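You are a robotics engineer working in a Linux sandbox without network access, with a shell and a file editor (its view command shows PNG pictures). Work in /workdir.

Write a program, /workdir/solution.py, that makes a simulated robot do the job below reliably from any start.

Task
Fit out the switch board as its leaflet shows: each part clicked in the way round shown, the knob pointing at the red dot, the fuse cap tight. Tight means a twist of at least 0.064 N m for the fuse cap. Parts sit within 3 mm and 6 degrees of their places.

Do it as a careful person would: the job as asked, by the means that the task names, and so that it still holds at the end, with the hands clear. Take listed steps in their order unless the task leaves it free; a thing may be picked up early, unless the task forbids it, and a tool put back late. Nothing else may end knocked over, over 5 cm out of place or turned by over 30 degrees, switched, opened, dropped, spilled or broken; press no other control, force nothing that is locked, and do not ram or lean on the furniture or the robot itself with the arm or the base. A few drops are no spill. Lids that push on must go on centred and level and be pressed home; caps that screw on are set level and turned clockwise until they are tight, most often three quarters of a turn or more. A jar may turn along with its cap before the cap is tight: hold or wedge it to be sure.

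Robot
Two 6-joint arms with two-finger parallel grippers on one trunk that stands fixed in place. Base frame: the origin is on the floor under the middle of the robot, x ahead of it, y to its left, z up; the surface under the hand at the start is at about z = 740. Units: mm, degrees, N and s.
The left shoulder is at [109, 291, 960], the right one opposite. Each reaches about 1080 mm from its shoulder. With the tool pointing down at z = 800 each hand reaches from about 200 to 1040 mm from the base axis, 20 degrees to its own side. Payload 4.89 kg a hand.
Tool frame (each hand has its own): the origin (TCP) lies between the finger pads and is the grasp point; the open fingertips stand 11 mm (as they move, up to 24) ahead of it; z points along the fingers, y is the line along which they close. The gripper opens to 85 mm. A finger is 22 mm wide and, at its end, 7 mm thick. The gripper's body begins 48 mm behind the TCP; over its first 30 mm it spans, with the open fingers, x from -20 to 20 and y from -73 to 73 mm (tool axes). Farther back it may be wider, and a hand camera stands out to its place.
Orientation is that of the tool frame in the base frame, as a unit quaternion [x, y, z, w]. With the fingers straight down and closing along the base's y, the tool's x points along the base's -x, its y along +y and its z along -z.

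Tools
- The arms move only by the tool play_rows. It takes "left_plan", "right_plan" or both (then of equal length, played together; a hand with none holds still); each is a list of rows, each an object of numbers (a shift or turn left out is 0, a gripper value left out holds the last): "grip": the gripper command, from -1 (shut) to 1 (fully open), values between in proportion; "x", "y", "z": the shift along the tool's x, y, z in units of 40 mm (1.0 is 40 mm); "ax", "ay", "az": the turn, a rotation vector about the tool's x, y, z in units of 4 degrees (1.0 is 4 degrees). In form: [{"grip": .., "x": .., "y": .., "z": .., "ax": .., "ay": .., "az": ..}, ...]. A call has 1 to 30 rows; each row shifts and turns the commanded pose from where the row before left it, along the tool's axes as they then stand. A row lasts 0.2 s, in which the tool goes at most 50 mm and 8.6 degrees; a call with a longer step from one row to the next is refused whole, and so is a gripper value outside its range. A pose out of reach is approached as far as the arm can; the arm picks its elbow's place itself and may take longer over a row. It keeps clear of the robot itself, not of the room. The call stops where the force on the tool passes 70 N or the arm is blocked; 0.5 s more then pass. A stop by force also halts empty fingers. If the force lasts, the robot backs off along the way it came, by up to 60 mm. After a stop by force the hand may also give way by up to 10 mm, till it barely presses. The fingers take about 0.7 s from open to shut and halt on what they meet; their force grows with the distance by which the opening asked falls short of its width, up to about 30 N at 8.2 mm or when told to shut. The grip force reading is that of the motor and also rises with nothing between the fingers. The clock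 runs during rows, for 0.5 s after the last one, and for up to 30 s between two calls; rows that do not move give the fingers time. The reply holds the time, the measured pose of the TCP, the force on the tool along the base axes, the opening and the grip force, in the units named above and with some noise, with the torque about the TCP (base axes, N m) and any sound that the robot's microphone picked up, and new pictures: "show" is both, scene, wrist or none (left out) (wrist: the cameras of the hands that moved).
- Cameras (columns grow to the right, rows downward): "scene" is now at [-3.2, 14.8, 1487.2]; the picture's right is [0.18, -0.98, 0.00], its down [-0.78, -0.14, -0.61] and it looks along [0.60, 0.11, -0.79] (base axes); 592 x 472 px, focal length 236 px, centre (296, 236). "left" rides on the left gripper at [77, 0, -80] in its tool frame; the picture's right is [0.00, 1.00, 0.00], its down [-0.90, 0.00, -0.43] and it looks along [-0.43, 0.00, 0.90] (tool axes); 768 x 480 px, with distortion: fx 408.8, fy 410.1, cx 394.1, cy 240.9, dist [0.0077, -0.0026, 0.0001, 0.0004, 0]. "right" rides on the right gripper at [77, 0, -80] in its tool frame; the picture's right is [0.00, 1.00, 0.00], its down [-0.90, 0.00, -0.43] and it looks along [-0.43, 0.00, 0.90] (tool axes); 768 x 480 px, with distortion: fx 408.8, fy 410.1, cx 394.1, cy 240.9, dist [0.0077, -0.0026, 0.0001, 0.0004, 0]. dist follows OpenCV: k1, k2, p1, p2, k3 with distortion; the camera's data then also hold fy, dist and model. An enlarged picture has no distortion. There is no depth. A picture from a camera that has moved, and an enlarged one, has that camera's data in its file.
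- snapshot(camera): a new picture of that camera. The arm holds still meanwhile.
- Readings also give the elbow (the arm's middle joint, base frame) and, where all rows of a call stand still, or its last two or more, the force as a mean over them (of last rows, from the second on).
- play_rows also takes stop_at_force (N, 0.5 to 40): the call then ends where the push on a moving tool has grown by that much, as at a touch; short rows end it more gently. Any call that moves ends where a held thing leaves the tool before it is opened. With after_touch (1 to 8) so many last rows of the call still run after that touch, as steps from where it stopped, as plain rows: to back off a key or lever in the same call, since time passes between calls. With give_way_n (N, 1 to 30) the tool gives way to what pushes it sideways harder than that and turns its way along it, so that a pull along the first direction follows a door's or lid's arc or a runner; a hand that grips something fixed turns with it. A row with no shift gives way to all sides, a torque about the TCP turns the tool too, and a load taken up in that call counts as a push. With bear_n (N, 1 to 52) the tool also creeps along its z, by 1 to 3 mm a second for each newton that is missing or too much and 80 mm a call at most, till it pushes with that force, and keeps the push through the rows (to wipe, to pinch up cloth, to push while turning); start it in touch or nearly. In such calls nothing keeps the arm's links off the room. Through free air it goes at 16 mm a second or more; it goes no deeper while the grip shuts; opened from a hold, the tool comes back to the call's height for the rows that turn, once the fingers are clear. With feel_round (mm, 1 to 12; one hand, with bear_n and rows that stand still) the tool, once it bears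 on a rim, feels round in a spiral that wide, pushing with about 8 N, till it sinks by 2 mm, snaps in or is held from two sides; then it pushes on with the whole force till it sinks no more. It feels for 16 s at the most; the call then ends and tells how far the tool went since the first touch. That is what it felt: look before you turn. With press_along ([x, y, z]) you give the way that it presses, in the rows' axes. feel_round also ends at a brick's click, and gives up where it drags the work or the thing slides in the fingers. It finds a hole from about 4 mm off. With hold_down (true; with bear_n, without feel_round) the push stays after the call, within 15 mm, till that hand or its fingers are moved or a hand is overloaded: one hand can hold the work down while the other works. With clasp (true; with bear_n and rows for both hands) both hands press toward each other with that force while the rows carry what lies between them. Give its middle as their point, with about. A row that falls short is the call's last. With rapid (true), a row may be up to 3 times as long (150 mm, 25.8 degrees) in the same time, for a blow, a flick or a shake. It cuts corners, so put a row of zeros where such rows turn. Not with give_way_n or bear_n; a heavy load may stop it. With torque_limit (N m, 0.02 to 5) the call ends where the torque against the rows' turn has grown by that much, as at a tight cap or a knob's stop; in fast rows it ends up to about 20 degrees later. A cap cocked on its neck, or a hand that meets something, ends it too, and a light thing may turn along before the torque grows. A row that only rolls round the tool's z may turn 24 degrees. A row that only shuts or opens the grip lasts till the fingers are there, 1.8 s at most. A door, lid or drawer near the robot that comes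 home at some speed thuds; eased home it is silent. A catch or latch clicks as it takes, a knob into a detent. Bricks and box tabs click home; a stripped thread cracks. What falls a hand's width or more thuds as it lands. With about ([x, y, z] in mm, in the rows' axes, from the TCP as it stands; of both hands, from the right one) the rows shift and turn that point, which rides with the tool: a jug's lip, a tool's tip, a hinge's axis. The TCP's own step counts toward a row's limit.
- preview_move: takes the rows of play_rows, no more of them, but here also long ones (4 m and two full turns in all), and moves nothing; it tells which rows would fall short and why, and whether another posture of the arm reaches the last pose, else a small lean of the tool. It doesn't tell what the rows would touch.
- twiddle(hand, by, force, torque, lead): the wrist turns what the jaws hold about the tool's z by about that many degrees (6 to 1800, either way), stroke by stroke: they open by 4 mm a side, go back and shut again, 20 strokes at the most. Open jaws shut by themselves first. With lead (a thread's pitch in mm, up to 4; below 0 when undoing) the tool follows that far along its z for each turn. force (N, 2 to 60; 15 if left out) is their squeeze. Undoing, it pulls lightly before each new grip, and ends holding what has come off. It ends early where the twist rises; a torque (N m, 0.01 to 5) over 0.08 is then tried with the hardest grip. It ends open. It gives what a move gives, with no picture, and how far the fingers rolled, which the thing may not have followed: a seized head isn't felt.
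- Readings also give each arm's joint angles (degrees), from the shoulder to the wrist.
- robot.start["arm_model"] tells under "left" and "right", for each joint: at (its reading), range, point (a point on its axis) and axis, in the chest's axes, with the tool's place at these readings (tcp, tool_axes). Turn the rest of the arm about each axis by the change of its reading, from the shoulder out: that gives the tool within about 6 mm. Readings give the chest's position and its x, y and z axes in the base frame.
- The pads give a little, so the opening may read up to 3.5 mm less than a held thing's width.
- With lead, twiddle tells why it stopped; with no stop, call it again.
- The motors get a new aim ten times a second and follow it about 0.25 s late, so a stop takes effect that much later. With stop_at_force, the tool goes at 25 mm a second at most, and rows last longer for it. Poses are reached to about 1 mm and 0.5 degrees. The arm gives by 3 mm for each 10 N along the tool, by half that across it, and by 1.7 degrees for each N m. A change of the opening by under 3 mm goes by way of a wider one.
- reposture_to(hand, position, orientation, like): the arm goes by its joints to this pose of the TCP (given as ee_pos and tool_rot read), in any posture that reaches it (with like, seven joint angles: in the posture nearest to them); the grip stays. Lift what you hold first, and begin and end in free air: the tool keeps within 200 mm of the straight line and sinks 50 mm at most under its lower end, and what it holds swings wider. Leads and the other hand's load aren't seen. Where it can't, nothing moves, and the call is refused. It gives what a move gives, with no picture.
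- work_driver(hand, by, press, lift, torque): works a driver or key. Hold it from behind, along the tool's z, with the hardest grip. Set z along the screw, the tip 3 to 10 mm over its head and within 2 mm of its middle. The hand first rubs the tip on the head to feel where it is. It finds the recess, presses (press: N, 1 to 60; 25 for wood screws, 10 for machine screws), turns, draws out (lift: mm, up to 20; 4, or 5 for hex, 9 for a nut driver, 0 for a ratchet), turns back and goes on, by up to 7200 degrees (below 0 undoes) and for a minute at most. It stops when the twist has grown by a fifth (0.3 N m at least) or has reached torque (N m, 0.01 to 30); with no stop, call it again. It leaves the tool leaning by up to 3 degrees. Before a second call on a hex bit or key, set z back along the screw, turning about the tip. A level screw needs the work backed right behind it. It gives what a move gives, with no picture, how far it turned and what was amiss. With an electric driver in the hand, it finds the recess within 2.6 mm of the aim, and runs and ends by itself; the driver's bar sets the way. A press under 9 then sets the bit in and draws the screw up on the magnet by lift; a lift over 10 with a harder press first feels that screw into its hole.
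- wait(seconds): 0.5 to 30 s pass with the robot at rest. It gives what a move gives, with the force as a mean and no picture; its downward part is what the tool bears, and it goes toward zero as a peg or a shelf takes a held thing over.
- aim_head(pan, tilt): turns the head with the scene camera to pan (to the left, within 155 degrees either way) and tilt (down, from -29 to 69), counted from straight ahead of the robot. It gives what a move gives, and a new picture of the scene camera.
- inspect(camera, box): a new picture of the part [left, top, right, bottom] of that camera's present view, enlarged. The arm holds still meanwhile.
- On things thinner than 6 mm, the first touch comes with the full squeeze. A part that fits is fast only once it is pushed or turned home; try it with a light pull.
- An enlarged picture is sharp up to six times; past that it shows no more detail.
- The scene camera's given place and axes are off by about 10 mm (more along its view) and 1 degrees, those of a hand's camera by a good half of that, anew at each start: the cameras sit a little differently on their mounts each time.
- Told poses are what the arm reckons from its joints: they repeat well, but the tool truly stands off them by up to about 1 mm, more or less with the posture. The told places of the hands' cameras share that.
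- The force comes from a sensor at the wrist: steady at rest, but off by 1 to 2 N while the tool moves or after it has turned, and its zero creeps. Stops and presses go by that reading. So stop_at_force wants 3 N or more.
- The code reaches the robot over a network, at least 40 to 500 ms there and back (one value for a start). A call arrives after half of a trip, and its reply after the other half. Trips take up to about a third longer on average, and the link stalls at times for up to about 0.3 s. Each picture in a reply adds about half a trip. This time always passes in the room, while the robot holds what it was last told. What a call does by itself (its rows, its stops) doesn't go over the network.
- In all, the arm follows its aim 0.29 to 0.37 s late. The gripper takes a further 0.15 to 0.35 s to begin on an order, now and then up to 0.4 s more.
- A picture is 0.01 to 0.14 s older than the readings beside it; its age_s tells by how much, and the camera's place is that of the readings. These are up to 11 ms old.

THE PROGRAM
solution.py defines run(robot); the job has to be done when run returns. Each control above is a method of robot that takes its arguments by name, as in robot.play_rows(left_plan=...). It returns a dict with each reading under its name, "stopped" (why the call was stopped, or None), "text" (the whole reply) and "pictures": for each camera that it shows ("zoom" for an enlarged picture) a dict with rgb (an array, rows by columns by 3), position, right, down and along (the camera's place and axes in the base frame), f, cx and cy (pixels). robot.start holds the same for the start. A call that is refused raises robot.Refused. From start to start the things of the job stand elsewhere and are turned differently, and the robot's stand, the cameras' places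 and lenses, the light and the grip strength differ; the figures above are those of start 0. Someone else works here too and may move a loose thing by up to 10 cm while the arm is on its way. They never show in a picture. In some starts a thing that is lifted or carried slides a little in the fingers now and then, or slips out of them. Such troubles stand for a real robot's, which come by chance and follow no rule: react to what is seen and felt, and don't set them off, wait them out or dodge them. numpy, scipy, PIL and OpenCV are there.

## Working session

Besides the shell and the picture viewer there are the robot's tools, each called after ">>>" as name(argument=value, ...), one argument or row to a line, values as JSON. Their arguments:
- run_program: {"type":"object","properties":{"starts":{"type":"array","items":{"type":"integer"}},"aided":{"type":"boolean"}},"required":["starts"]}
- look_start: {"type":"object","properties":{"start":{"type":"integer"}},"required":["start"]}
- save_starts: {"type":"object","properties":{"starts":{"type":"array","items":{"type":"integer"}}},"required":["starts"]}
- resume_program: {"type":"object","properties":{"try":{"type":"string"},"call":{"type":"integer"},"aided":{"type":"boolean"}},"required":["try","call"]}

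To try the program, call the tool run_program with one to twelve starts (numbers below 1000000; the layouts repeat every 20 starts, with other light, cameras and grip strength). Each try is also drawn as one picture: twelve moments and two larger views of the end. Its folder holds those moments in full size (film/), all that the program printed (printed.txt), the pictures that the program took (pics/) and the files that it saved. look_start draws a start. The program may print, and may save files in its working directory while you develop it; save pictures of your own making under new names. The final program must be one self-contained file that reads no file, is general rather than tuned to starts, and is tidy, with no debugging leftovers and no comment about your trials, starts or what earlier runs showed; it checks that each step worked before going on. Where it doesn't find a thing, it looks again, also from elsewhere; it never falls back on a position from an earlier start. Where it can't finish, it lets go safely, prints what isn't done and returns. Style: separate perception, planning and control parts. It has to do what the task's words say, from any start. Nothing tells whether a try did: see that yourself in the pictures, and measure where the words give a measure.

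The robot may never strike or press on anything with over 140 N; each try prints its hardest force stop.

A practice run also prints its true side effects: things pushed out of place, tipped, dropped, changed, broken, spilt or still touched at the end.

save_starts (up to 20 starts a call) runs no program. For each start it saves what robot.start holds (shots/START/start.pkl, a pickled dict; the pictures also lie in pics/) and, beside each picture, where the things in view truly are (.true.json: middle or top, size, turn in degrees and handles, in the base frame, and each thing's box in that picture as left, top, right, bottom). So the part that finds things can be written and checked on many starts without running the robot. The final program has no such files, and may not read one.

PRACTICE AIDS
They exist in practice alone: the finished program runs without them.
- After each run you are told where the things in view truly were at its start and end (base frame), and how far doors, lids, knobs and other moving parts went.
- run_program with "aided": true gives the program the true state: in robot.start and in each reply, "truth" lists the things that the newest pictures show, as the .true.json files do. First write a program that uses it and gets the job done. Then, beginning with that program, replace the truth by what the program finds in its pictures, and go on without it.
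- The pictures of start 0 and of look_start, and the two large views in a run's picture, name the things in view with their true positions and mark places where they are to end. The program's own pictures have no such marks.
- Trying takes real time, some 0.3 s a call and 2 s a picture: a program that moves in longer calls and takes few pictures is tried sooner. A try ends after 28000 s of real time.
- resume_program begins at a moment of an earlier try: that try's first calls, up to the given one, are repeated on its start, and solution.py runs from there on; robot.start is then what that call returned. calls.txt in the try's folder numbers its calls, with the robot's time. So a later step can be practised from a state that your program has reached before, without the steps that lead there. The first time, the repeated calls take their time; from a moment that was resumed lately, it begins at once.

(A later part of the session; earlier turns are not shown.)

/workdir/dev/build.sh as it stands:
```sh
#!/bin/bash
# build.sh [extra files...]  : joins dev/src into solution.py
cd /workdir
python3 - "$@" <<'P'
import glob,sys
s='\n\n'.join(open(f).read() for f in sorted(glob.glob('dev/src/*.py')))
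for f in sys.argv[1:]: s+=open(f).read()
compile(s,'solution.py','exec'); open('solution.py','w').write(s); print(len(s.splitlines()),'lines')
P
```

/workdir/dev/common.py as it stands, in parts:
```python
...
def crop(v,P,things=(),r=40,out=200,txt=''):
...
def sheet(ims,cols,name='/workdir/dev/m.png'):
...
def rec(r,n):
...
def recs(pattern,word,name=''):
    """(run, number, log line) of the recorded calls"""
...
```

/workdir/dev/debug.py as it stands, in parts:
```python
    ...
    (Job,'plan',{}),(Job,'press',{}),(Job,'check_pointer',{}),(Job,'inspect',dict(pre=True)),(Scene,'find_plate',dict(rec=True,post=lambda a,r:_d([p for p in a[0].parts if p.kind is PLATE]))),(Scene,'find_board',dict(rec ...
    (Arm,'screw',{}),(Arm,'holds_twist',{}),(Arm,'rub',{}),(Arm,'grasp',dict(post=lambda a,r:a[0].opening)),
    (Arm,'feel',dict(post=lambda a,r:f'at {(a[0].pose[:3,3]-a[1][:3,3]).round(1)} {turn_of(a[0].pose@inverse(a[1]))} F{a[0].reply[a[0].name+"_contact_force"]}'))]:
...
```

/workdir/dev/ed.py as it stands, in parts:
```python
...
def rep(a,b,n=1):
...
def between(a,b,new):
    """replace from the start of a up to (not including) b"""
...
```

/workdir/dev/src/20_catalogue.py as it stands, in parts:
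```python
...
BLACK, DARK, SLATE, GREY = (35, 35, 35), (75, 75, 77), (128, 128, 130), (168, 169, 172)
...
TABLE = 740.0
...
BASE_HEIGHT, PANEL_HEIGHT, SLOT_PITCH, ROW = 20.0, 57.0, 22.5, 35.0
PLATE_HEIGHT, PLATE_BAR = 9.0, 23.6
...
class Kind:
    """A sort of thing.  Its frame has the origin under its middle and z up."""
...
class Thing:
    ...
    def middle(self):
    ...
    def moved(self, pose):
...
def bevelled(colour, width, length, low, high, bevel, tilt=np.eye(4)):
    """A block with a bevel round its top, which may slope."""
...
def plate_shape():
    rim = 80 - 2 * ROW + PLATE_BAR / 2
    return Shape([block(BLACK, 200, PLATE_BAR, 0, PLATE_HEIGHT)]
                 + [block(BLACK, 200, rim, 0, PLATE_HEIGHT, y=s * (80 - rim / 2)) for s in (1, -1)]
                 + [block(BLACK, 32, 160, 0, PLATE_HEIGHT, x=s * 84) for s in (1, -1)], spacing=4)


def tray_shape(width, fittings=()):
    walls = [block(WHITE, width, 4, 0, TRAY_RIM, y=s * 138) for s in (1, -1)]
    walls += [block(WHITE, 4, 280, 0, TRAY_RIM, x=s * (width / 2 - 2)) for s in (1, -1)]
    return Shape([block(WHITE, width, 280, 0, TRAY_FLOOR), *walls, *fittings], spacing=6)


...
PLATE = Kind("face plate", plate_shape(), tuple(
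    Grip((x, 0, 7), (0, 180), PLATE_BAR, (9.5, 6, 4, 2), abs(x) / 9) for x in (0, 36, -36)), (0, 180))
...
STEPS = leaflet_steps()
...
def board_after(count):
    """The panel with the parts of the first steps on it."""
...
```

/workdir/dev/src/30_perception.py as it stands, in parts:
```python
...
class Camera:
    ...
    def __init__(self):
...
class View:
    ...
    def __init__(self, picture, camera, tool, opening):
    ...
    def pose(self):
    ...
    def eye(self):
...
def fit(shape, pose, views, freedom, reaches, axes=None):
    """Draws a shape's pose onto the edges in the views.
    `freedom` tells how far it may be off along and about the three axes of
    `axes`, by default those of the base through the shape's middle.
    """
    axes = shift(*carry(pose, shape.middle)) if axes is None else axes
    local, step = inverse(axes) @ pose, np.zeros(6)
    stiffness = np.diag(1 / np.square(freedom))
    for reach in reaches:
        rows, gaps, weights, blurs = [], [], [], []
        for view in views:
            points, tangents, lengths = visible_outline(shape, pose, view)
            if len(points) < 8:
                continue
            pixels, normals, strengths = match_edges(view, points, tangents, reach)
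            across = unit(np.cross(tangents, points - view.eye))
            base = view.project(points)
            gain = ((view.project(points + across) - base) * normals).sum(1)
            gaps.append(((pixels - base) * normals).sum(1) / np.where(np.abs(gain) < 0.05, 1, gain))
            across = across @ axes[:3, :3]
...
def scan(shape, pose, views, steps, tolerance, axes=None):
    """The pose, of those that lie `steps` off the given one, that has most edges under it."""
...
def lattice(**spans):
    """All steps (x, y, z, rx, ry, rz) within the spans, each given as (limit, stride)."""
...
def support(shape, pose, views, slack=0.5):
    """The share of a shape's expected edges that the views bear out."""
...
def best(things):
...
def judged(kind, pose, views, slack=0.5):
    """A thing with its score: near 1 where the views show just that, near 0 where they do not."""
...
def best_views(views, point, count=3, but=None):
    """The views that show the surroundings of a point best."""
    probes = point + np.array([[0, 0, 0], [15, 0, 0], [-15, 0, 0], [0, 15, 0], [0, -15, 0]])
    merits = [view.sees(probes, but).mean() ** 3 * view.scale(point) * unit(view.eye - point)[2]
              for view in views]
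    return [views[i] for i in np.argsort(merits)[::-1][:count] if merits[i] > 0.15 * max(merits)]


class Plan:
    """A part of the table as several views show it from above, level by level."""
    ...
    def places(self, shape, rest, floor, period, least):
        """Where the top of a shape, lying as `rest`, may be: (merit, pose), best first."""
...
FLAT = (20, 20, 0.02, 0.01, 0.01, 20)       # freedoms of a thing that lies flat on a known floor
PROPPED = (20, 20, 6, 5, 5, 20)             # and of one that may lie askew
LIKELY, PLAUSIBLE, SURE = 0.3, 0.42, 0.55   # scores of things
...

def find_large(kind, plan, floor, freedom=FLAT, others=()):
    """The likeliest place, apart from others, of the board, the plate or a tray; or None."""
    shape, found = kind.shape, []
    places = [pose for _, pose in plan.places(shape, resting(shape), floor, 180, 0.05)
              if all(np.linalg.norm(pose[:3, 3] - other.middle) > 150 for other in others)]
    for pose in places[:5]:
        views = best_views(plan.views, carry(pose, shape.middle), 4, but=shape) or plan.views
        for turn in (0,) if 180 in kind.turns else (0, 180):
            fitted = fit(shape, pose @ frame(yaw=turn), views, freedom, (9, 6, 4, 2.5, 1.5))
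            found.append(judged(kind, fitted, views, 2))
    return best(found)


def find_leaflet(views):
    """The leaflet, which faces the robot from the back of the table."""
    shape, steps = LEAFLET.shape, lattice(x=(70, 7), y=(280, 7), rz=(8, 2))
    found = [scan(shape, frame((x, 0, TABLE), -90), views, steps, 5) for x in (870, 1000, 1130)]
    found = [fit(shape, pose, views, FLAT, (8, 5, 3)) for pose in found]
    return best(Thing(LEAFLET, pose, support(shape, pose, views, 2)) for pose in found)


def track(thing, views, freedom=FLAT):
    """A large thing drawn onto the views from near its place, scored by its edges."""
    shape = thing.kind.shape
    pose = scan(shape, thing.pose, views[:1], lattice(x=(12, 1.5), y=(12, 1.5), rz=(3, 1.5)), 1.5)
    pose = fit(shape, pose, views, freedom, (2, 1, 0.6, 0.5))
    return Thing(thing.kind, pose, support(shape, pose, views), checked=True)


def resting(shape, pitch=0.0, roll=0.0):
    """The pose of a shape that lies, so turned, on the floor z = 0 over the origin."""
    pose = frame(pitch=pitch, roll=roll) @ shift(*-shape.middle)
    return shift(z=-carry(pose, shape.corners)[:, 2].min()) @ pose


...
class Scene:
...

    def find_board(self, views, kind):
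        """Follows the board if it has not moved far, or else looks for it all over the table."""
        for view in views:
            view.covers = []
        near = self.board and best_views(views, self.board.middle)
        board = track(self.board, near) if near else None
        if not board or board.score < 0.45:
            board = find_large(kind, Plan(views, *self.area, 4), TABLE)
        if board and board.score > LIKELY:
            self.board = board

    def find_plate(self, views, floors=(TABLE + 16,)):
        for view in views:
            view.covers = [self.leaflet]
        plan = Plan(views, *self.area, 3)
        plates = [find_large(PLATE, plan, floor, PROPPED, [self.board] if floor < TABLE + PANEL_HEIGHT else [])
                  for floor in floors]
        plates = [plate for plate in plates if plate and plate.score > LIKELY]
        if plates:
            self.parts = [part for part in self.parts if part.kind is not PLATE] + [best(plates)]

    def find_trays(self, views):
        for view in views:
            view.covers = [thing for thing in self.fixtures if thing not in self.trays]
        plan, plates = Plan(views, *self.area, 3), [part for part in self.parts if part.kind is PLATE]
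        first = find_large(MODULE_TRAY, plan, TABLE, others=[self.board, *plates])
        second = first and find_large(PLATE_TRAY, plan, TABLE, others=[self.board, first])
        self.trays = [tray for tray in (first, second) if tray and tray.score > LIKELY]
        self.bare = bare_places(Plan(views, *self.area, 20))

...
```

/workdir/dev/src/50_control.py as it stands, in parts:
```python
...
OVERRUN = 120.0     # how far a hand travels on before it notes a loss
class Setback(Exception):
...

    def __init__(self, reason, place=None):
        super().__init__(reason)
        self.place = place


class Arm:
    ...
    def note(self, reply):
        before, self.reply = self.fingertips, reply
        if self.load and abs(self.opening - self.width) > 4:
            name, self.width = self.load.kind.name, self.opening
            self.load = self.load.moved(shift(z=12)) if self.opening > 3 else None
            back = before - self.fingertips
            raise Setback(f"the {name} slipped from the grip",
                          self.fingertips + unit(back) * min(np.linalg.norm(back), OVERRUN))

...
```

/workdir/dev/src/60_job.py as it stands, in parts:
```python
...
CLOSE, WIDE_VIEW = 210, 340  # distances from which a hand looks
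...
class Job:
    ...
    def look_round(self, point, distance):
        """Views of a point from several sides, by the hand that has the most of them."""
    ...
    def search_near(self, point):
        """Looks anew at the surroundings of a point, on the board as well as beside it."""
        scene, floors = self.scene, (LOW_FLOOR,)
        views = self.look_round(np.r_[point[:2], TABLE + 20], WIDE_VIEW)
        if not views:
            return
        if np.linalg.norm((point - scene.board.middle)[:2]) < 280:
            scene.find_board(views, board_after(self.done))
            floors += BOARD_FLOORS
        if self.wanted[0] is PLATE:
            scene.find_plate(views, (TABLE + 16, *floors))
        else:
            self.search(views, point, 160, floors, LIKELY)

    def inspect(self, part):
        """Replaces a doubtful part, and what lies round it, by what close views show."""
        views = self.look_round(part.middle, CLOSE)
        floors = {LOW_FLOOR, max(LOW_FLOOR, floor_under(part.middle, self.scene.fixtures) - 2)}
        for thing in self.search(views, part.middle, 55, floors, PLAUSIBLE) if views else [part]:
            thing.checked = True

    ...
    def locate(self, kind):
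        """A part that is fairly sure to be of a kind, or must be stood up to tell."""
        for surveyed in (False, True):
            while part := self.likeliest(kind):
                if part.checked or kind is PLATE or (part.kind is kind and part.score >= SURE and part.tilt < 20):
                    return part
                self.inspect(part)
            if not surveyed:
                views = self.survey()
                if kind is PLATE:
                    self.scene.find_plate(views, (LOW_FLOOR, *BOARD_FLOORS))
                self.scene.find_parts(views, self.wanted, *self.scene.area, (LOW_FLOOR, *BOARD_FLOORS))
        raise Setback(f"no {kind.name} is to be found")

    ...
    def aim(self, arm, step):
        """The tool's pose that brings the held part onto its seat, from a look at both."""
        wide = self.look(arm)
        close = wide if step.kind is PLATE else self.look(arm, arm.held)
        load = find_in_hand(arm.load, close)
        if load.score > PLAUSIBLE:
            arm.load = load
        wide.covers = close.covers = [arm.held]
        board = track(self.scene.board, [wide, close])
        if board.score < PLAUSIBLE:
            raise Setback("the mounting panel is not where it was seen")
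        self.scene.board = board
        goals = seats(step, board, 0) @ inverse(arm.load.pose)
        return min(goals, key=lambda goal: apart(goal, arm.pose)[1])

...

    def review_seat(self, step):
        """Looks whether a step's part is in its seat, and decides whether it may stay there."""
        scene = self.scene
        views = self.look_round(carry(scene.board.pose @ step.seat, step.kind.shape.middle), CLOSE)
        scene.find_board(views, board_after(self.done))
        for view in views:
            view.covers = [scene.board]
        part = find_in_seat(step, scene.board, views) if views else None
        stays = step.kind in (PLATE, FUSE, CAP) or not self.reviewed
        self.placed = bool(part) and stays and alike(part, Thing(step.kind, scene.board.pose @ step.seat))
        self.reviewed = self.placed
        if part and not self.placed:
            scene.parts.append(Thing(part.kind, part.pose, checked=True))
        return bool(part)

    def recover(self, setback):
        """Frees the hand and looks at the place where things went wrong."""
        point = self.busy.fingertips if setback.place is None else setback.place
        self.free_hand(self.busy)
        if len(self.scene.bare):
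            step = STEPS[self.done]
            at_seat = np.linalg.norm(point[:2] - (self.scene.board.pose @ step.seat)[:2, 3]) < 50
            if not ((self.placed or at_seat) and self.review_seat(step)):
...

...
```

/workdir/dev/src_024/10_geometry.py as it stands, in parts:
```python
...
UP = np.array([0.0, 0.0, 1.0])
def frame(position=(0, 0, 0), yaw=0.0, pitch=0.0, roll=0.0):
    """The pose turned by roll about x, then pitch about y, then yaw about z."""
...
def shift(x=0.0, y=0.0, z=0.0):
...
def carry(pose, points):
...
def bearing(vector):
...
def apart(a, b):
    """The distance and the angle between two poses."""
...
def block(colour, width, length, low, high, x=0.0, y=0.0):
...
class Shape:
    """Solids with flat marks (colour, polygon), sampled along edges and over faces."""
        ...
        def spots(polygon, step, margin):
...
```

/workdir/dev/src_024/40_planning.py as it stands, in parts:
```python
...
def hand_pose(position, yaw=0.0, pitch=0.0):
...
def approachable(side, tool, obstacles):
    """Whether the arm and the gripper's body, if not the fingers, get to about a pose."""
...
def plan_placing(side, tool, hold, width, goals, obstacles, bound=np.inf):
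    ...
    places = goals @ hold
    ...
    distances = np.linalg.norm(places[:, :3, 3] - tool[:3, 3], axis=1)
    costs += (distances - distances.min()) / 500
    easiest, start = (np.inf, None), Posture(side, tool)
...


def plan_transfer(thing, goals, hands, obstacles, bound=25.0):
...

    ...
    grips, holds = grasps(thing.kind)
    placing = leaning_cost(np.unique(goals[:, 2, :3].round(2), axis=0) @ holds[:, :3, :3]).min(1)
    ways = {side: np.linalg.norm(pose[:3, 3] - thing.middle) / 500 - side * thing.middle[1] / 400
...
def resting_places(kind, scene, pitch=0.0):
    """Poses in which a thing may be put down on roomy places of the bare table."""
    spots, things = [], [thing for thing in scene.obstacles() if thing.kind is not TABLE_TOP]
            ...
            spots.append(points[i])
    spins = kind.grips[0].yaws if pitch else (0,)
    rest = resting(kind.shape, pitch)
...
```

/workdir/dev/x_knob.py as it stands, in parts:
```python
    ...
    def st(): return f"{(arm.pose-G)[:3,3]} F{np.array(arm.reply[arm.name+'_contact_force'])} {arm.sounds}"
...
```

View /workdir/dev/m.png

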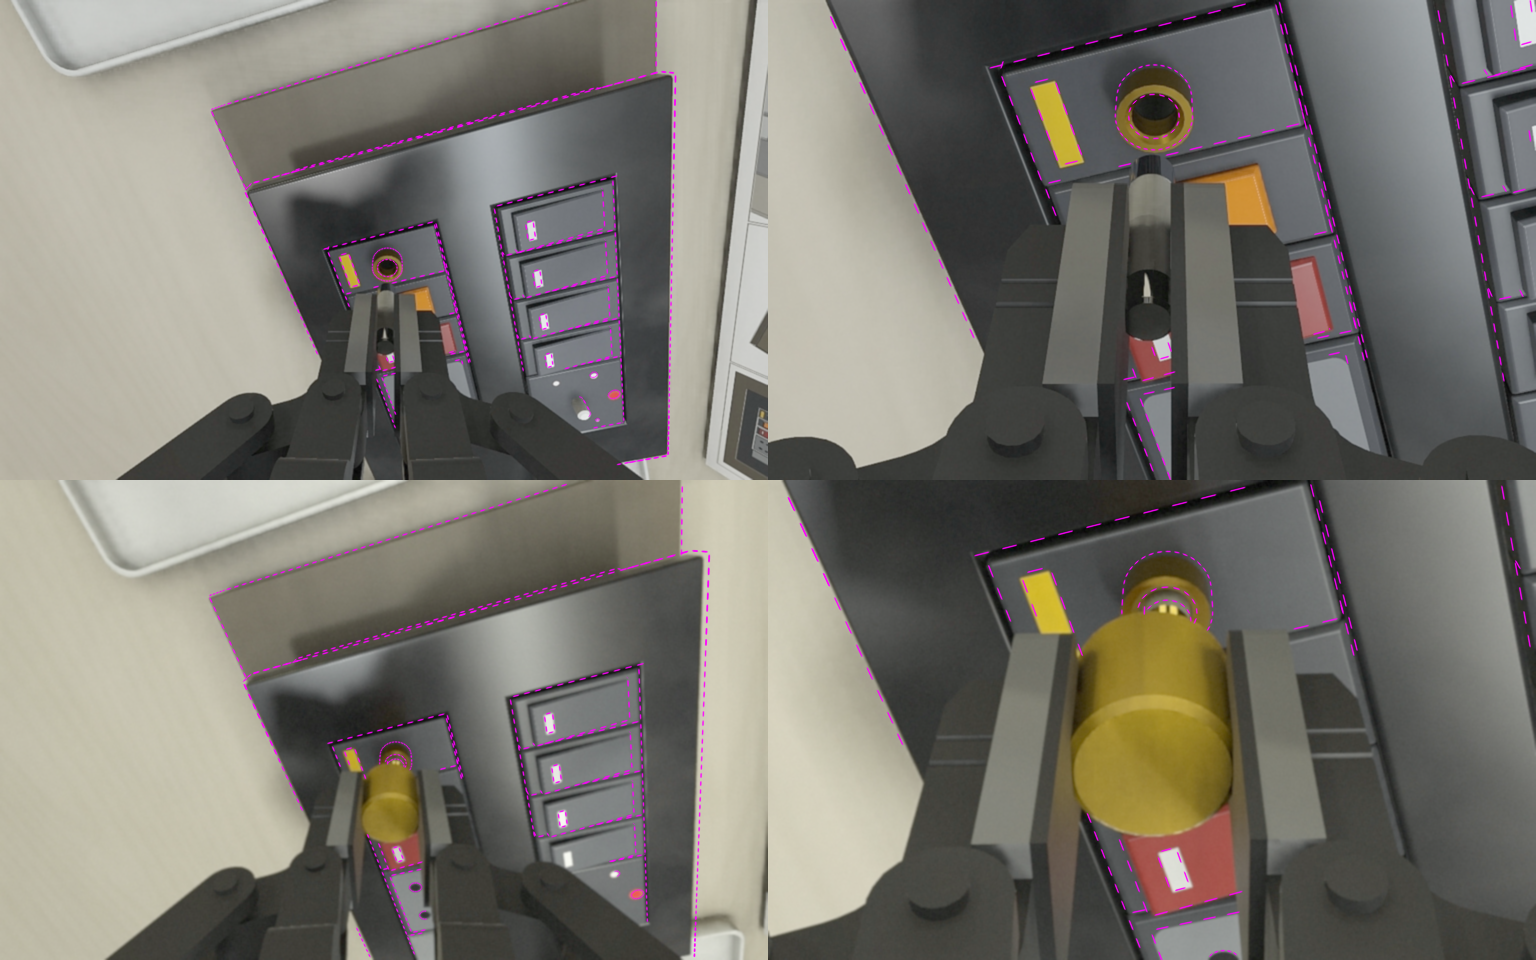

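```bash
cd /workdir; cat > dev/t21.py <<'P'
exec(open('/workdir/dev/common.py').read())
D=[]
for r,n,l in recs('02[23]*','track','mounting panel'):
    b,views=rec(r,n)[:2]
    if b.kind in (board_after(11),board_after(13)) and len(D)<14:
        mods=Shape([s.moved(st.seat) for st in STEPS[:10] for s in st.kind.shape.solids[1:]],[(c,carry(st.seat,p)) for st in STEPS[:10] for c,p in st.kind.shape.marks]) if not D else mods
        D.append((fit(mods,b.pose,views,FLAT,(1,.6,.5)),views))
print([g for g in views[0].truth if 'plate' in g['name']])
def ps(H,bv,W=200,L=160,bar=23.6,side=32):
    rim=L/2-2*ROW+bar/2
    return Shape([bevelled(BLACK,W,bar,0,H,bv)]+[bevelled(BLACK,W,rim,0,H,bv).moved(shift(y=s*(L/2-rim/2))) for s in (1,-1)]+[bevelled(BLACK,side,L,0,H,bv).moved(shift(x=s*(W-side)/2)) for s in (1,-1)],spacing=4)
for a in [(9,.01),(9,1),(8,.01),(8,.6),(8,1),(8,1.5),(9,1.5),(8.5,1),(8.5,1.5),(9,2)]:
    sh=ps(*a); S=[]
    for p,views in D:
        for v in views: v.covers=[v.covers[0],Thing(Kind('',mods),p)]
        S.append(support(sh,p@shift(z=57),views,.25))
    print(a,round(np.mean(S),3))
P
python3 dev/t21.py
```

```text
[{'name': 'face plate', 'centre': [666.0, 50.0, 801.0], 'size': [200.0, 160.0, 9.0], 'yaw': -92.0, 'tilt': 0, 'foot_top_z': [797.0, 806.0]}]
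(9, 0.01) 0.404
(9, 1) 0.505
(8, 0.01) 0.505
(8, 0.6) 0.513
(8, 1) 0.483
(8, 1.5) 0.461
(9, 1.5) 0.512
(8.5, 1) 0.511
(8.5, 1.5) 0.483
(9, 2) 0.483
```

```bash
cd /workdir; python3 - <<'P'
exec(open('dev/ed.py').read())
between('''    return Shape([block(BLACK, 200, PLATE_BAR''','''def tray_shape''','''    bars = [(200, PLATE_BAR, 0, 0), (200, rim, 0, 80 - rim / 2), (200, rim, 0, rim / 2 - 80),
            (32, 160, 84, 0), (32, 160, -84, 0)]
    return Shape([bevelled(BLACK, width, length, 0, PLATE_HEIGHT, 1.2).moved(shift(x, y))
                  for width, length, x, y in bars], spacing=4)


''')
between('''    pose = scan(shape, thing.pose, views[:1], lattice(x=(12, 1.5)''','''def resting(''','''    scanned = scan(shape, thing.pose, views[:1], lattice(x=(12, 1.5), y=(12, 1.5), rz=(3, 1.5)), 1.5)
    poses = [fit(shape, thing.pose, views, freedom, (1, 0.6, 0.5)),
             fit(shape, scanned, views, freedom, (2, 1, 0.6, 0.5))]
    return best(Thing(thing.kind, pose, support(shape, pose, views), checked=True) for pose in poses)


def confirm_board(board, views):
    """The board as the views show it, or None if it has been moved, even by whole slots."""
    seen = track(board, views)
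    rival = max(support(board.kind.shape, seen.pose @ shift(x=slots * SLOT_PITCH), views)
                for slots in (-2, -1, 1, 2))
    near = apart(seen.pose, board.pose)[0] < 6
    return seen if near and seen.score > rival and judged(board.kind, seen.pose, views[:1]).score > 0.22 else None


''')
rep('''        board = track(self.scene.board, [wide, close])
        if board.score < PLAUSIBLE:
''','''        board = confirm_board(self.scene.board, [wide, close])
        if not board:
''')
rep('''        board = track(self.board, near) if near else None
        if not board or board.score < 0.45:
            board = find_large(kind, Plan(views, *self.area, 4), TABLE)
''','''        board = confirm_board(self.board, near) if near else None
        board = board or find_large(kind, Plan(views, *self.area, 4), TABLE)
''')
P
python3 dev/t20.py | grep -v '^ *\[' ; grep -h find_board runs/024*/log.txt | sed -E 's/ +/ /g' | cut -c1-150 | head -20
```

```text
173 185
score true worst [0.6  0.62 0.67 0.67 0.68 0.71 0.73 0.74] wrong best [0.83 0.82 0.77 0.76 0.74 0.71 0.71 0.7 ]
margin true worst [0.1  0.11 0.11 0.11 0.12 0.12 0.12 0.12] wrong best [0.16 0.14 0.13 0.11 0.09 0.09 0.08 0.08]
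discord true worst [0.37 0.37 0.36 0.36 0.36 0.36 0.36 0.35] wrong best [0.28 0.29 0.29 0.29 0.29 0.3  0.3  0.31]
likeness true worst [0.53 0.58 0.7  0.74 0.75 0.76 0.76 0.76] wrong best [0.81 0.81 0.76 0.72 0.71 0.7  0.69 0.68]
judged true worst [0.48 0.48 0.54 0.55 0.6  0.62 0.63 0.64] wrong best [0.69 0.63 0.6  0.6  0.59 0.59 0.59 0.55]
moved true worst [1.77 1.67 1.62 1.61 1.6  1.6  0.96 0.86] wrong best [0.34 0.46 0.79 1.16 1.57 1.62 2.04 2.07]
1.0 [[0.61 0.02 0.38 0.4  0.25 4.22 3.  ]]
022_start20 42 [0.83 0.21 0.3  0.9  0.81 1.6  9.  ]  [549.2  69.1 739.8] y-185.6 t0.0 s0.80> TRUE mounting panel d[0.2 0.1 9.8] y174.0 t0
022_start20 48 [ 0.78  0.26  0.23  0.92  0.82  1.62 11.  ]  [548.8  68.9 739.8] y-185.7 t0.0 s0.73> TRUE mounting panel d[-0.2 -0.1  9.8] y174.0 t0
022_start23 35 [0.87 0.21 0.28 0.86 0.84 1.61 8.  ]  [705.   11.4 739.9] y-89.7 t0.0 s0.84> TRUE mounting panel d[-0.  -0.6  9.9] y-89.0 t0
022_start27 50 [ 0.67  0.13  0.29  0.89  0.63  1.67 13.  ]  [722.3  71.7 740.2] y-90.8 t0.1 s0.59> TRUE mounting panel d[-0.7  1.7 16.3] y-91.0 t0
022_start27 51 [ 0.6   0.12  0.3   0.89  0.55  1.77 13.  ]  [723.6  71.6 740.2] y-91.9 t0.1 s0.58> TRUE mounting panel d[ 0.6  1.6 16.3] y-91.0 t0
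023_start34 51 [ 0.83  0.24  0.33  0.77  0.69  1.6  11.  ]  [735.5 -73.6 740.2] y-0.9 t0.0 s0.71> TRUE mounting panel d[-0.5  0.4 10.2] y-1.0 t0
 153 296.4 find_board #23 ( (v40 v41 v42) mounting panel) -> None <mounting panel [549.1 68. 740. ] y-185.7 t0.0 s0.81> 
 186 357.6 find_board #29 ( (v47 v48 v49) mounting panel) -> None <mounting panel [549.3 68. 740. ] y-185.7 t0.0 s0.83> 
 218 416.8 find_board #35 ( (v54 v55 v56) mounting panel) -> None <mounting panel [549.7 67.9 740.1] y-185.7 t0.0 s0.82> 
 250 493.2 find_board #41 ( (v61 v62 v63) mounting panel) -> None <mounting panel [549.7 66.9 740. ] y-185.5 t0.0 s0.77> 
 394 820.6 find_board #64 ( (v94 v95 v96) mounting panel) -> None <mounting panel [549.3 67.8 740. ] y-185.7 t0.0 s0.80> 
 554 1165.2 find_board #88 ( (v127 v128) mounting panel) -> None <mounting panel [549.4 68.5 740. ] y-185.5 t0.0 s0.73> 
 151 334.0 find_board #23 ( (v39 v40 v41) mounting panel) -> None <mounting panel [677.2 5.3 740. ] y-93.3 t0.0 s0.81> 
 231 547.4 find_board #33 ( (v63 v64 v65) mounting panel) -> None <mounting panel [677.7 5.3 740. ] y-93.2 t0.0 s0.75> 
 358 816.9 find_board #54 ( (v90 v91 v92) mounting panel) -> None <mounting panel [677.5 6.9 740. ] y-93.2 t0.0 s0.63> 
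 422 947.0 find_board #65 ( (v103 v104 v105) mounting panel) -> None <mounting panel [676.8 5.5 740. ] y-93.2 t0.0 s0.66> 
 471 1080.6 find_board #72 ( (v113 v114 v115) mounting panel) -> None <mounting panel [677.8 5.4 740. ] y-93.3 t0.0 s0.70> 
 298 660.7 find_board #46 ( (v73 v74 v75) mounting panel) -> None <mounting panel [628.1 21.6 740.1] y-178.1 t0.0 s0.82> 
 307 683.6 find_board #49 ( (v77 v78 v79) mounting panel) -> None <mounting panel [628.2 21.4 740.1] y-178.1 t0.0 s0.81> 
 339 747.6 find_board #55 ( (v84 v85 v86) mounting panel) -> None <mounting panel [628.4 21.4 740.1] y-178.0 t0.0 s0.75> 
 374 825.5 find_board #61 ( (v91 v92 v93) mounting panel) -> None <mounting panel [628.2 21.6 740.1] y-178.2 t0.0 s0.68> 
 405 886.0 find_board #66 ( (v105 v106 v107) mounting panel) -> None <mounting panel [628.5 21.5 740.1] y-178.2 t0.0 s0.69> 
 441 962.5 find_board #71 ( (v119 v120 v121) mounting panel) -> None <mounting panel [628.1 21.5 740.1] y-178.2 t0.0 s0.57> 
 489 1064.8 find_board #77 ( (v138 v139 v140) mounting panel) -> None <mounting panel [628.1 21.2 740.1] y-178.2 t0.0 s0.62> 
 535 1169.8 find_board #83 ( (v158 v159 v160) mounting panel) -> None <mounting panel [628.4 21.1 740.1] y-178.4 t0.0 s0.55> 
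 547 1202.5 find_board #86 ( (v162 v163 v164) mounting panel) -> None <mounting panel [628.9 21.2 740.1] y-178.3 t0.0 s0.55> 
```

```bash
cd /workdir; python3 - <<'P'
exec(open('dev/ed.py').read())
rep('''    near = apart(seen.pose, board.pose)[0] < 6
    return seen if near and seen.score > rival and judged(board.kind, seen.pose, views[:1]).score > 0.22 else None
''','''    if seen.score < rival or apart(seen.pose, board.pose)[0] > 6:
        return None
    return seen if judged(board.kind, seen.pose, views[:1]).score > LIKELY else None
''')
P
cat > dev/t22.py <<'P'
exec(open('/workdir/dev/common.py').read())
rng=np.random.default_rng(0)
for r,n,l in recs('024*','find_board'):
    if '47' in r: continue
    sc,views,kind=rec(r,n); p0=sc.board.pose
    for v in views: v.covers=[]
    c=confirm_board(sc.board,best_views(views,sc.board.middle))
    sc.board=Thing(kind,shift(*carry(frame(yaw=rng.uniform(0,360)),(rng.uniform(20,100),0,0)))@p0)
    t=time.time(); sc.find_board(views,kind)
    print(r,n,[i for i in range(15) if board_after(i) is kind][0],c and round(c.score,2),np.array(apart(sc.board.pose,p0)),round(sc.board.score,2),round(time.time()-t,1))
P
python3 dev/t22.py
```

```text
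024_start40 23 4 0.85 [0.54 0.04] 0.98 9.3
024_start40 29 5 0.87 [0.6  0.04] 1.0 2.6
024_start40 35 6 0.86 [0.13 0.08] 1.06 1.9
024_start40 41 7 0.81 [0.68 0.11] 1.0 2.0
024_start40 64 9 0.85 [0.44 0.21] 1.02 3.1
024_start40 88 13 0.78 [1.15 0.22] 0.88 2.6
024_start41 23 4 0.83 [0.15 0.03] 1.0 2.2
024_start41 33 6 0.8 [0.65 0.04] 0.93 2.1
024_start41 54 10 0.67 [63.32  0.  ] 1.0 3.6
024_start41 65 12 0.73 [0.5  0.04] 0.74 6.8
024_start41 72 13 0.73 [0.32 0.24] 0.83 2.8
024_start42 46 8 0.84 [0.41 0.04] 1.0 2.1
024_start42 49 8 0.85 [0.31 0.05] 1.01 2.4
024_start42 55 9 0.79 [0.28 0.2 ] 1.01 3.2
024_start42 61 10 0.71 [1.58 0.03] 0.79 4.4
024_start42 66 10 0.72 [0.36 0.03] 0.74 3.4
024_start42 71 11 0.58 [0.31 0.03] 0.57 5.7
024_start42 77 12 0.62 [0.26 0.04] 0.57 3.2
024_start42 83 13 0.56 [2.14 0.06] 0.44 5.5
024_start42 86 13 0.55 [1.99 0.26] 0.45 5.7
024_start42 89 13 0.55 [1.24 0.27] 0.45 5.6
024_start43 18 3 0.83 [0.38 0.13] 1.01 2.3
024_start43 40 7 0.78 [0.52 0.12] 0.89 2.3
024_start43 51 9 0.75 [0.43 0.11] 0.87 3.3
024_start43 67 10 0.57 [0.32 0.13] 0.58 4.7
024_start43 69 10 0.57 [0.57 0.06] 0.57 4.6
024_start43 71 10 0.63 [0.24 0.03] 0.57 4.5
024_start43 104 13 0.59 [0.45 0.07] 0.71 7.4
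024_start43 106 13 0.64 [0.38 0.12] 0.76 7.0
024_start45 28 4 0.77 [0.29 0.05] 0.98 2.4
024_start45 42 6 0.84 [0.54 0.05] 1.01 1.3
024_start45 51 7 0.68 [66.43  0.  ] 1.0 2.6
024_start45 57 8 0.79 [73.76  0.  ] 1.0 2.1
024_start45 63 9 0.87 [95.37  0.  ] 1.0 1.6
024_start45 69 10 None [1.02 0.05] 0.43 4.4
024_start45 85 13 0.78 [1.18 0.08] 0.94 5.2
```

```bash
cd /workdir; python3 - <<'P'
exec(open('dev/ed.py').read())
between('''    def find_board(self, views, kind):''','''    def find_plate(''','''    def confirm_board(self, views):
        """Whether the views show the board where it was."""
        for view in views:
            view.covers = []
        near = best_views(views, self.board.middle)
        board = confirm_board(self.board, near) if near else None
        self.board = board or self.board
        return bool(board)

    def find_board(self, views):
        """Looks for the board all over the table, unless it is where it was."""
        if views and not self.confirm_board(views):
            board = find_large(self.board.kind, Plan(views, *self.area, 4), TABLE)
            if board and board.score > PLAUSIBLE:
                self.board = board

''')
rep("            scene.find_board(views, board_after(self.done))\n            floors","            scene.find_board(views)\n            floors")
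between('''    def review_seat(self, step):''','''        for view in views:
            view.covers = [scene.board]''','''    def look_at_seat(self, step):
        """Close views of a step's seat, wherever the board has got to."""
        scene = self.scene
        for look_wider in (lambda: self.look_round(scene.board.middle, WIDE_VIEW), self.survey, None):
            views = self.look_round(carry(scene.board.pose @ step.seat, step.kind.shape.middle), CLOSE)
            if scene.confirm_board(views) or not look_wider:
                return views
            scene.find_board(look_wider())

    def review_seat(self, step):
        """Looks whether a step's part is in its seat, and decides whether it may stay there."""
        scene, views = self.scene, self.look_at_seat(step)
''')
rep('''    def __init__(self, reason, place=None):
        super().__init__(reason)
        self.place = place
''','''    def __init__(self, reason, place=None, span=50.0):
        super().__init__(reason)
        self.place, self.span = place, span
''')
rep('''min(np.linalg.norm(back), OVERRUN))''','''min(np.linalg.norm(back), OVERRUN), span=180)''')
rep("(self.scene.board.pose @ step.seat)[:2, 3]) < 50","(self.scene.board.pose @ step.seat)[:2, 3]) < setback.span")
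rep("    return [views[i] for i in np.argsort(merits)[::-1][:count] if merits[i] > 0.15 * max(merits)]","    return [views[i] for i in np.argsort(merits)[::-1][:count] if merits[i] > 0.15 * max(merits)]")
# 8
rep("    def inspect(self, part):","    def inspect(self, part, least=PLAUSIBLE):")
rep("55, floors, PLAUSIBLE) if views","55, floors, least) if views")
rep('''                self.inspect(part)
            if not surveyed''','''                self.inspect(part, LIKELY if surveyed else PLAUSIBLE)
            if not surveyed''')
# 6
between('''    spins = kind.grips[0].yaws if pitch''',None,'''
    def rightable(spot, yaw):
        return any(approachable(side, hand_pose(spot + 25 * UP, yaw + turn, lean), things)
                   for side in (LEFT, RIGHT) for turn, lean in ((0, 45), (180, -45)))

    spins = kind.grips[0].yaws if pitch else (0,)
    rest = resting(kind.shape, pitch)
    return np.reshape([frame(spot, yaw) @ rest @ frame(yaw=spin)
                       for spot, yaw in itertools.product(spots[:10], range(0, 360, 30))
                       if not pitch or rightable(spot, yaw) for spin in spins], (-1, 4, 4))
''')
rep('''    """Poses in which a thing may be put down on roomy places of the bare table."""''','''    """Poses on roomy places of the bare table: upright, or lying so that a hand can stand it up."""''')
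P
cat > dev/t23.py <<'P'
exec(open('/workdir/dev/common.py').read())
ims=[]
for r,n,l in recs('02[234]*','find_plate'):
    a=rec(r,n)
    if len(a)<3: continue
    sc,views,floors=a
    g=[g for v in views for g in v.truth if g['name']=='face plate'][:1]
    sc.parts=[p for p in sc.parts if p.kind is not PLATE]
    t=time.time(); sc.find_plate(views,floors); P=[p for p in sc.parts if p.kind is PLATE]
    print(r,n,len(views),[(p.middle,round(bearing(p.pose[:3,0])),round(p.tilt),round(p.score,2)) for p in P],[(x['centre'],x['yaw'],x['tilt']) for x in g],round(time.time()-t))
    if g: ims.append(crop(best_views(views,np.array(g[0]['centre']))[0],g[0]['centre'],P,170,380,f'{r} {n}'))
sheet(ims,4)
P
python3 dev/t23.py
```

```text
022_start23 41 3 [(array([ 741.31, -327.87,  759.8 ]), 157, 2, np.float64(0.72))] [([742.0, -328.0, 760.0], 157.0, 2)] 6
024_start40 73 3 [(array([ 706.37, -275.89,  759.74]), 96, 1, np.float64(0.71))] [([706.0, -275.0, 760.0], -84.0, 1)] 3
024_start41 55 3 [(array([ 716.17, -254.63,  759.95]), 90, 0, np.float64(0.75))] [([716.0, -255.0, 760.0], -90.0, 0)] 7
024_start42 62 3 [] [([628.0, -116.0, 781.0], -8.0, 24)] 6
024_start42 63 10 [] [([628.0, -116.0, 781.0], -8.0, 24)] 6
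024_start42 67 3 [] [([628.0, -116.0, 781.0], -8.0, 24)] 6
024_start42 68 10 [] [([628.0, -116.0, 781.0], -8.0, 24)] 6
024_start43 57 3 [(array([ 743.19, -325.79,  759.79]), 159, 2, np.float64(0.69))] [([743.0, -326.0, 760.0], 159.0, 2)] 3
024_start43 72 3 [(array([706.38,  13.32, 808.96]), 90, 3, np.float64(0.62))] [([705.0, 12.0, 808.0], 90.0, 5)] 6
024_start45 70 3 [(array([694.64,  17.66, 815.34]), -1, 1, np.float64(0.71))] [([695.0, 17.0, 815.0], -1.0, 0)] 6
024_start47 132 3 [(array([ 831.95, -276.2 ,  759.83]), 156, 1, np.float64(0.71))] [([802.0, -279.0, 760.0], -24.0, 1)] 2
024_start47 139 3 [] [([383.0, 271.0, 744.0], -60.0, 0)] 6Traceback (most recent call last):
  File "/workdir/dev/t23.py", line 11, in <module>
    if g: ims.append(crop(best_views(views,np.array(g[0]['centre']))[0],g[0]['centre'],P,170,380,f'{r} {n}'))
                          ~~~~~~~~~~~~~~~~~~~~~~~~~~~~~~~~~~~~~~~~~~^^^
IndexError: list index out of range
```

View /workdir/dev/m.png

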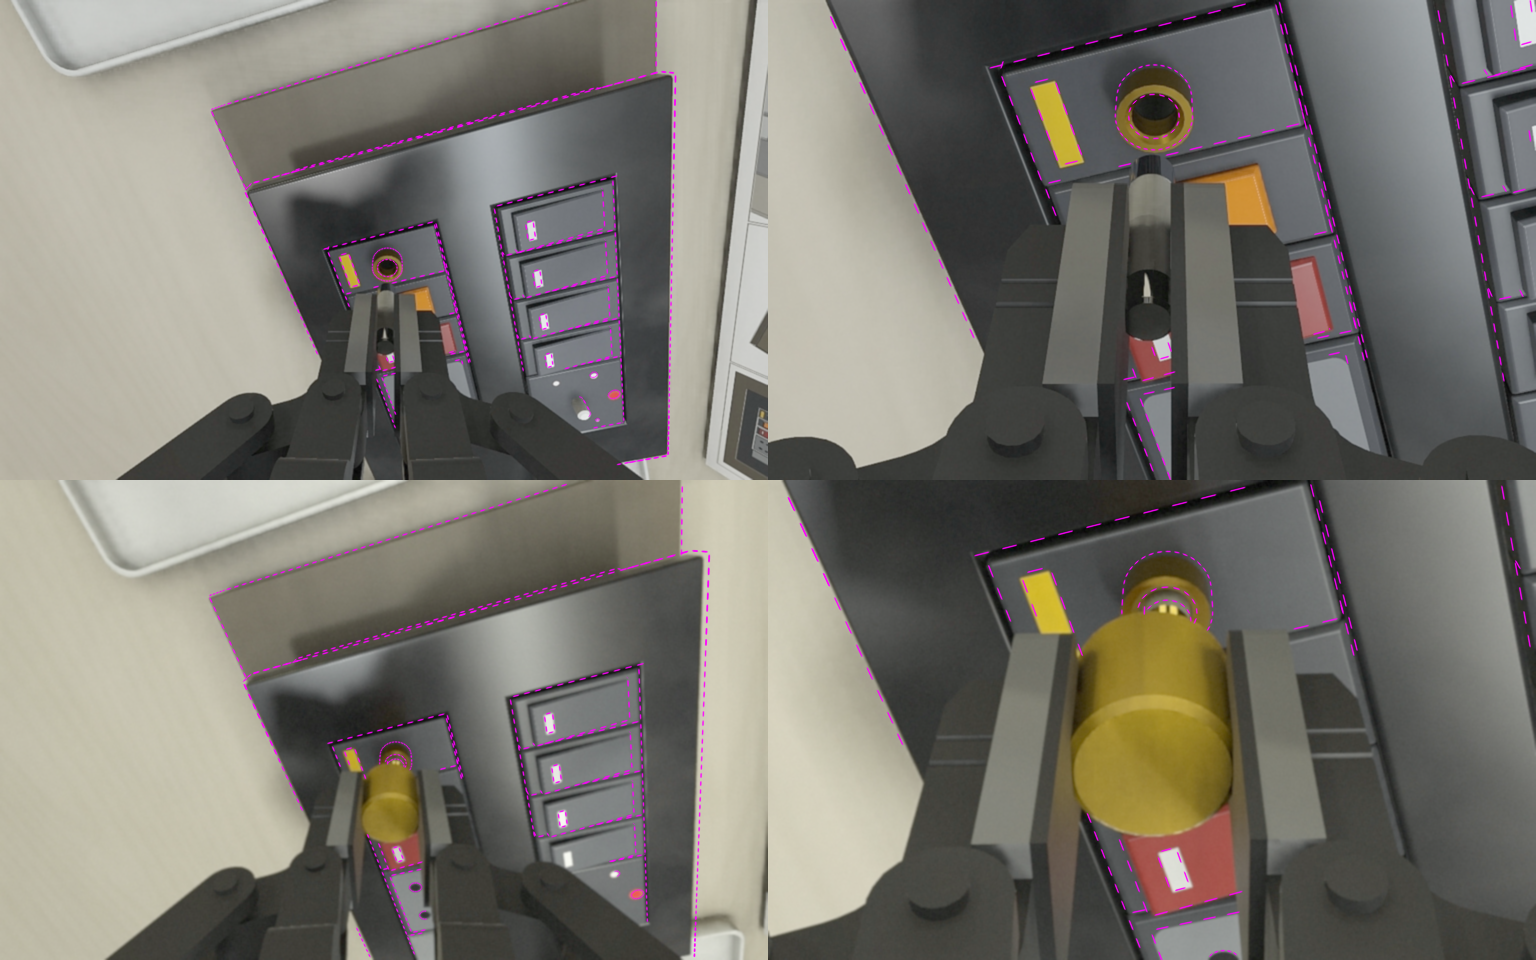

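```bash
cd /workdir; python3 - <<'P'
exec(open('dev/ed.py').read())
rep('''def find_leaflet(views):''','''def find_leaning(thing, views):
    """A large thing that leans on another, from a poor match of it lying flat."""
    shape, pose = thing.kind.shape, thing.pose
    views = best_views(views, thing.middle) or views
    pose = scan(shape, pose, views, lattice(x=(21, 7), y=(21, 7), z=(36, 9), rx=(28, 7), ry=(28, 7)), 4)
    pose = scan(shape, pose, views, lattice(x=(4, 2), y=(4, 2), z=(6, 3), rx=(5, 2.5), ry=(5, 2.5), rz=(4, 2)), 2)
    return judged(thing.kind, fit(shape, pose, views, PROPPED, (4, 2.5, 1.5)), views, 2)


def find_leaflet(views):''')
between('''        plates = [plate for plate in plates if plate and plate.score > LIKELY]''','''    def find_trays(''','''        plate = best(plates)
        if plate and plate.score < PLAUSIBLE:
            plate = best([plate, *(find_leaning(flat, views) for flat in plates if flat)])
        if plate and plate.score > LIKELY:
            self.parts = [part for part in self.parts if part.kind is not PLATE] + [plate]

''')
P
sed -i "s/    if len(a)<3: continue/    if len(a)<3 or '47' in r or (len(sys.argv)>1 and sys.argv[1] not in r): continue/" dev/t23.py; python3 dev/t23.py 42
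```

```text
024_start42 62 3 [] [([628.0, -116.0, 781.0], -8.0, 24)] 13
024_start42 63 10 [(array([ 626.8 , -115.84,  780.34]), 172, 24, np.float64(0.68))] [([628.0, -116.0, 781.0], -8.0, 24)] 12
024_start42 67 3 [(array([636.77, -54.42, 811.  ]), 173, 25, np.float64(0.37))] [([628.0, -116.0, 781.0], -8.0, 24)] 13
024_start42 68 10 [] [([628.0, -116.0, 781.0], -8.0, 24)] 11
```

View /workdir/dev/m.png

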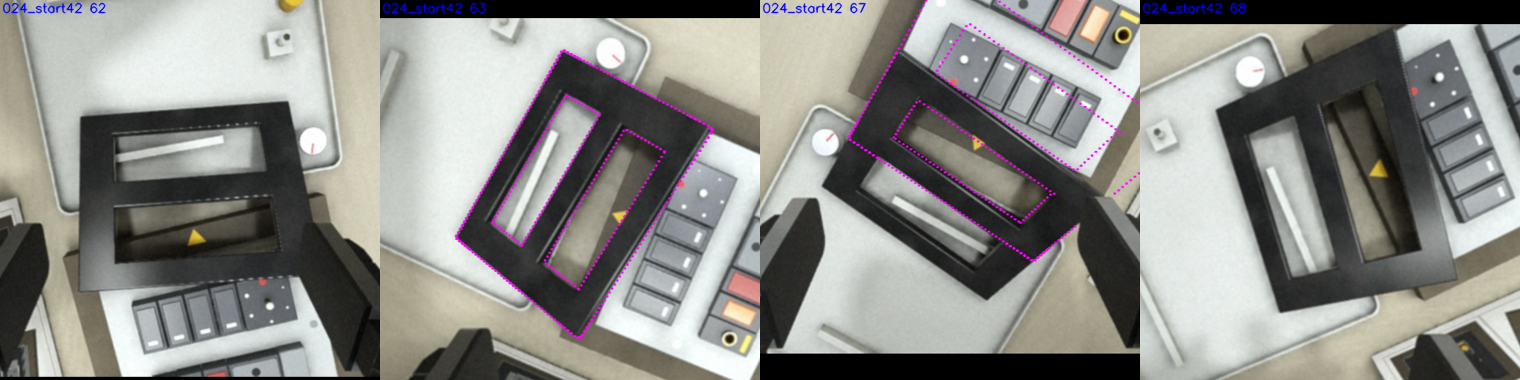

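```bash
cd /workdir; cat > dev/t24.py <<'P'
exec(open('/workdir/dev/common.py').read())
for n in (62,63,67,68):
    sc,views,floors=rec('024_start42',n)
    for v in views: v.covers=[sc.leaflet]
    plan=Plan(views,*sc.area,3)
    print(n,[(f,p.middle.round(),round(bearing(p.pose[:3,0])),round(p.tilt),round(float(p.score),2)) for f in (756,775,797) for p in [find_large(PLATE,plan,f,PROPPED)]])
    plan=Plan(views,*sc.area,7)
    print('   ',[(p.middle.round(),round(bearing(p.pose[:3,0])),round(p.tilt),round(float(p.score),2)) for p in [find_large(PLATE,plan,775,PROPPED)]],[(p[:2,3],round(bearing(p[:3,0])),round(float(m),2)) for m,p in plan.places(PLATE.shape,np.eye(4),775,180,.05)[:3]])
P
python3 dev/t24.py | sed 's/array//g'
```

```text
62 [(756, ([630.,  43., 763.]), 0, 9, 0.16), (775, ([ 625., -116.,  782.]), 171, 19, 0.49), (797, ([619.,  21., 809.]), 2, 4, 0.21)]
    [(([ 626., -115.,  780.]), 171, 19, 0.49)] [(([648.38,  30.27]), 6, 0.51), (([ 627.38, -109.73]), 168, 0.42), (([648.38, -46.73]), 0, 0.36)]
63 [(756, ([ 627., -110.,  757.]), 173, 3, 0.3), (775, ([ 627., -116.,  782.]), 173, 18, 0.49), (797, ([ 626., -120.,  800.]), 173, 4, 0.28)]
    [(([ 627., -116.,  782.]), 173, 18, 0.48)] [(([ 627.38, -116.73]), 174, 0.55), (([627.38,  30.27]), 0, 0.49), (([ 641.38, -186.73]), 168, 0.29)]
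67 [(756, ([ 623., -110.,  756.]), 173, 4, 0.27), (775, ([650.,  28., 779.]), 4, 5, 0.23), (797, ([635.,  23., 798.]), 0, 5, 0.22)]
    [(([ 627., -116.,  780.]), 173, 22, 0.66)] [(([ 627.38, -109.73]), 174, 0.48), (([648.38,  30.27]), 0, 0.45), (([648.38, -46.73]), 0, 0.38)]
68 [(756, ([621.,   1., 761.]), 1, 4, 0.12), (775, ([626.,   8., 782.]), 3, 2, 0.16), (797, ([641.,   9., 801.]), 92, 3, 0.25)]
    [(([627.,   8., 782.]), 2, 2, 0.18)] [(([627.38,   9.27]), 0, 0.39), (([ 641.38, -214.73]), 174, 0.26), (([ 648.38, -144.73]), 174, 0.26)]
```

```bash
cd /workdir; python3 - <<'P'
exec(open('dev/ed.py').read())
between('def find_leaning(','def find_leaflet(','')
between('''        plan = Plan(views, *self.area, 3)
        plates = [find_large(PLATE''','''    def find_trays(''','''        plan = Plan(views, *self.area, 3)
        plate = best(find_large(PLATE, plan, floor, PROPPED, [self.board] if floor < TABLE + PANEL_HEIGHT else [])
                     for floor in floors)
        if not plate or plate.score < SURE:     # it may lean on the board
            plate = best([plate, find_large(PLATE, Plan(views, *self.area, 7), TABLE + 35, PROPPED, rounds=3)])
        if plate and plate.score > LIKELY:
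            self.parts = [part for part in self.parts if part.kind is not PLATE] + [plate]

''')
rep("def find_large(kind, plan, floor, freedom=FLAT, others=()):","def find_large(kind, plan, floor, freedom=FLAT, others=(), rounds=1):")
rep("views, freedom, (9, 6, 4, 2.5, 1.5))","views, freedom, np.repeat((9, 6, 4, 2.5, 1.5), rounds))")
P
python3 dev/t23.py
```

```text
022_start23 41 3 [(array([ 741.31, -327.87,  759.8 ]), 157, 2, np.float64(0.72))] [([742.0, -328.0, 760.0], 157.0, 2)] 6
024_start40 73 3 [(array([ 706.37, -275.89,  759.74]), 96, 1, np.float64(0.71))] [([706.0, -275.0, 760.0], -84.0, 1)] 3
024_start41 55 3 [(array([ 716.17, -254.63,  759.95]), 90, 0, np.float64(0.75))] [([716.0, -255.0, 760.0], -90.0, 0)] 6
024_start42 62 3 [(array([ 627.  , -116.31,  779.99]), 172, 24, np.float64(0.71))] [([628.0, -116.0, 781.0], -8.0, 24)] 7
024_start42 63 10 [(array([ 626.86, -115.94,  780.32]), 172, 24, np.float64(0.66))] [([628.0, -116.0, 781.0], -8.0, 24)] 6
024_start42 67 3 [(array([ 627.01, -116.35,  779.99]), 172, 24, np.float64(0.7))] [([628.0, -116.0, 781.0], -8.0, 24)] 6
024_start42 68 10 [] [([628.0, -116.0, 781.0], -8.0, 24)] 6
024_start43 57 3 [(array([ 743.19, -325.79,  759.79]), 159, 2, np.float64(0.69))] [([743.0, -326.0, 760.0], 159.0, 2)] 2
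024_start43 72 3 [(array([706.38,  13.32, 808.96]), 90, 3, np.float64(0.62))] [([705.0, 12.0, 808.0], 90.0, 5)] 6
024_start45 70 3 [(array([694.64,  17.66, 815.34]), -1, 1, np.float64(0.71))] [([695.0, 17.0, 815.0], -1.0, 0)] 6
```

```bash
cd /workdir; python3 - <<'P'
exec(open('dev/ed.py').read())
rep("@ holds[:, :3, :3]).min(1)","@ holds[:, :3, :3]).min(1, initial=np.inf)")
rep("distances.min())","distances.min(initial=np.inf))")
rep("(Arm,'rub',{}),","(Arm,'rub',{}),(Arm,'wiggle',{}),(Job,'lower',dict(post=lambda a,r:round(a[1].pose[2,3]-a[3][2,3],1))),(_g,'confirm_board',{}),")
P
python3 dev/t9.py 2>&1 | tail -5; dev/build.sh dev/debug.py
```

```text
2175 lines
```

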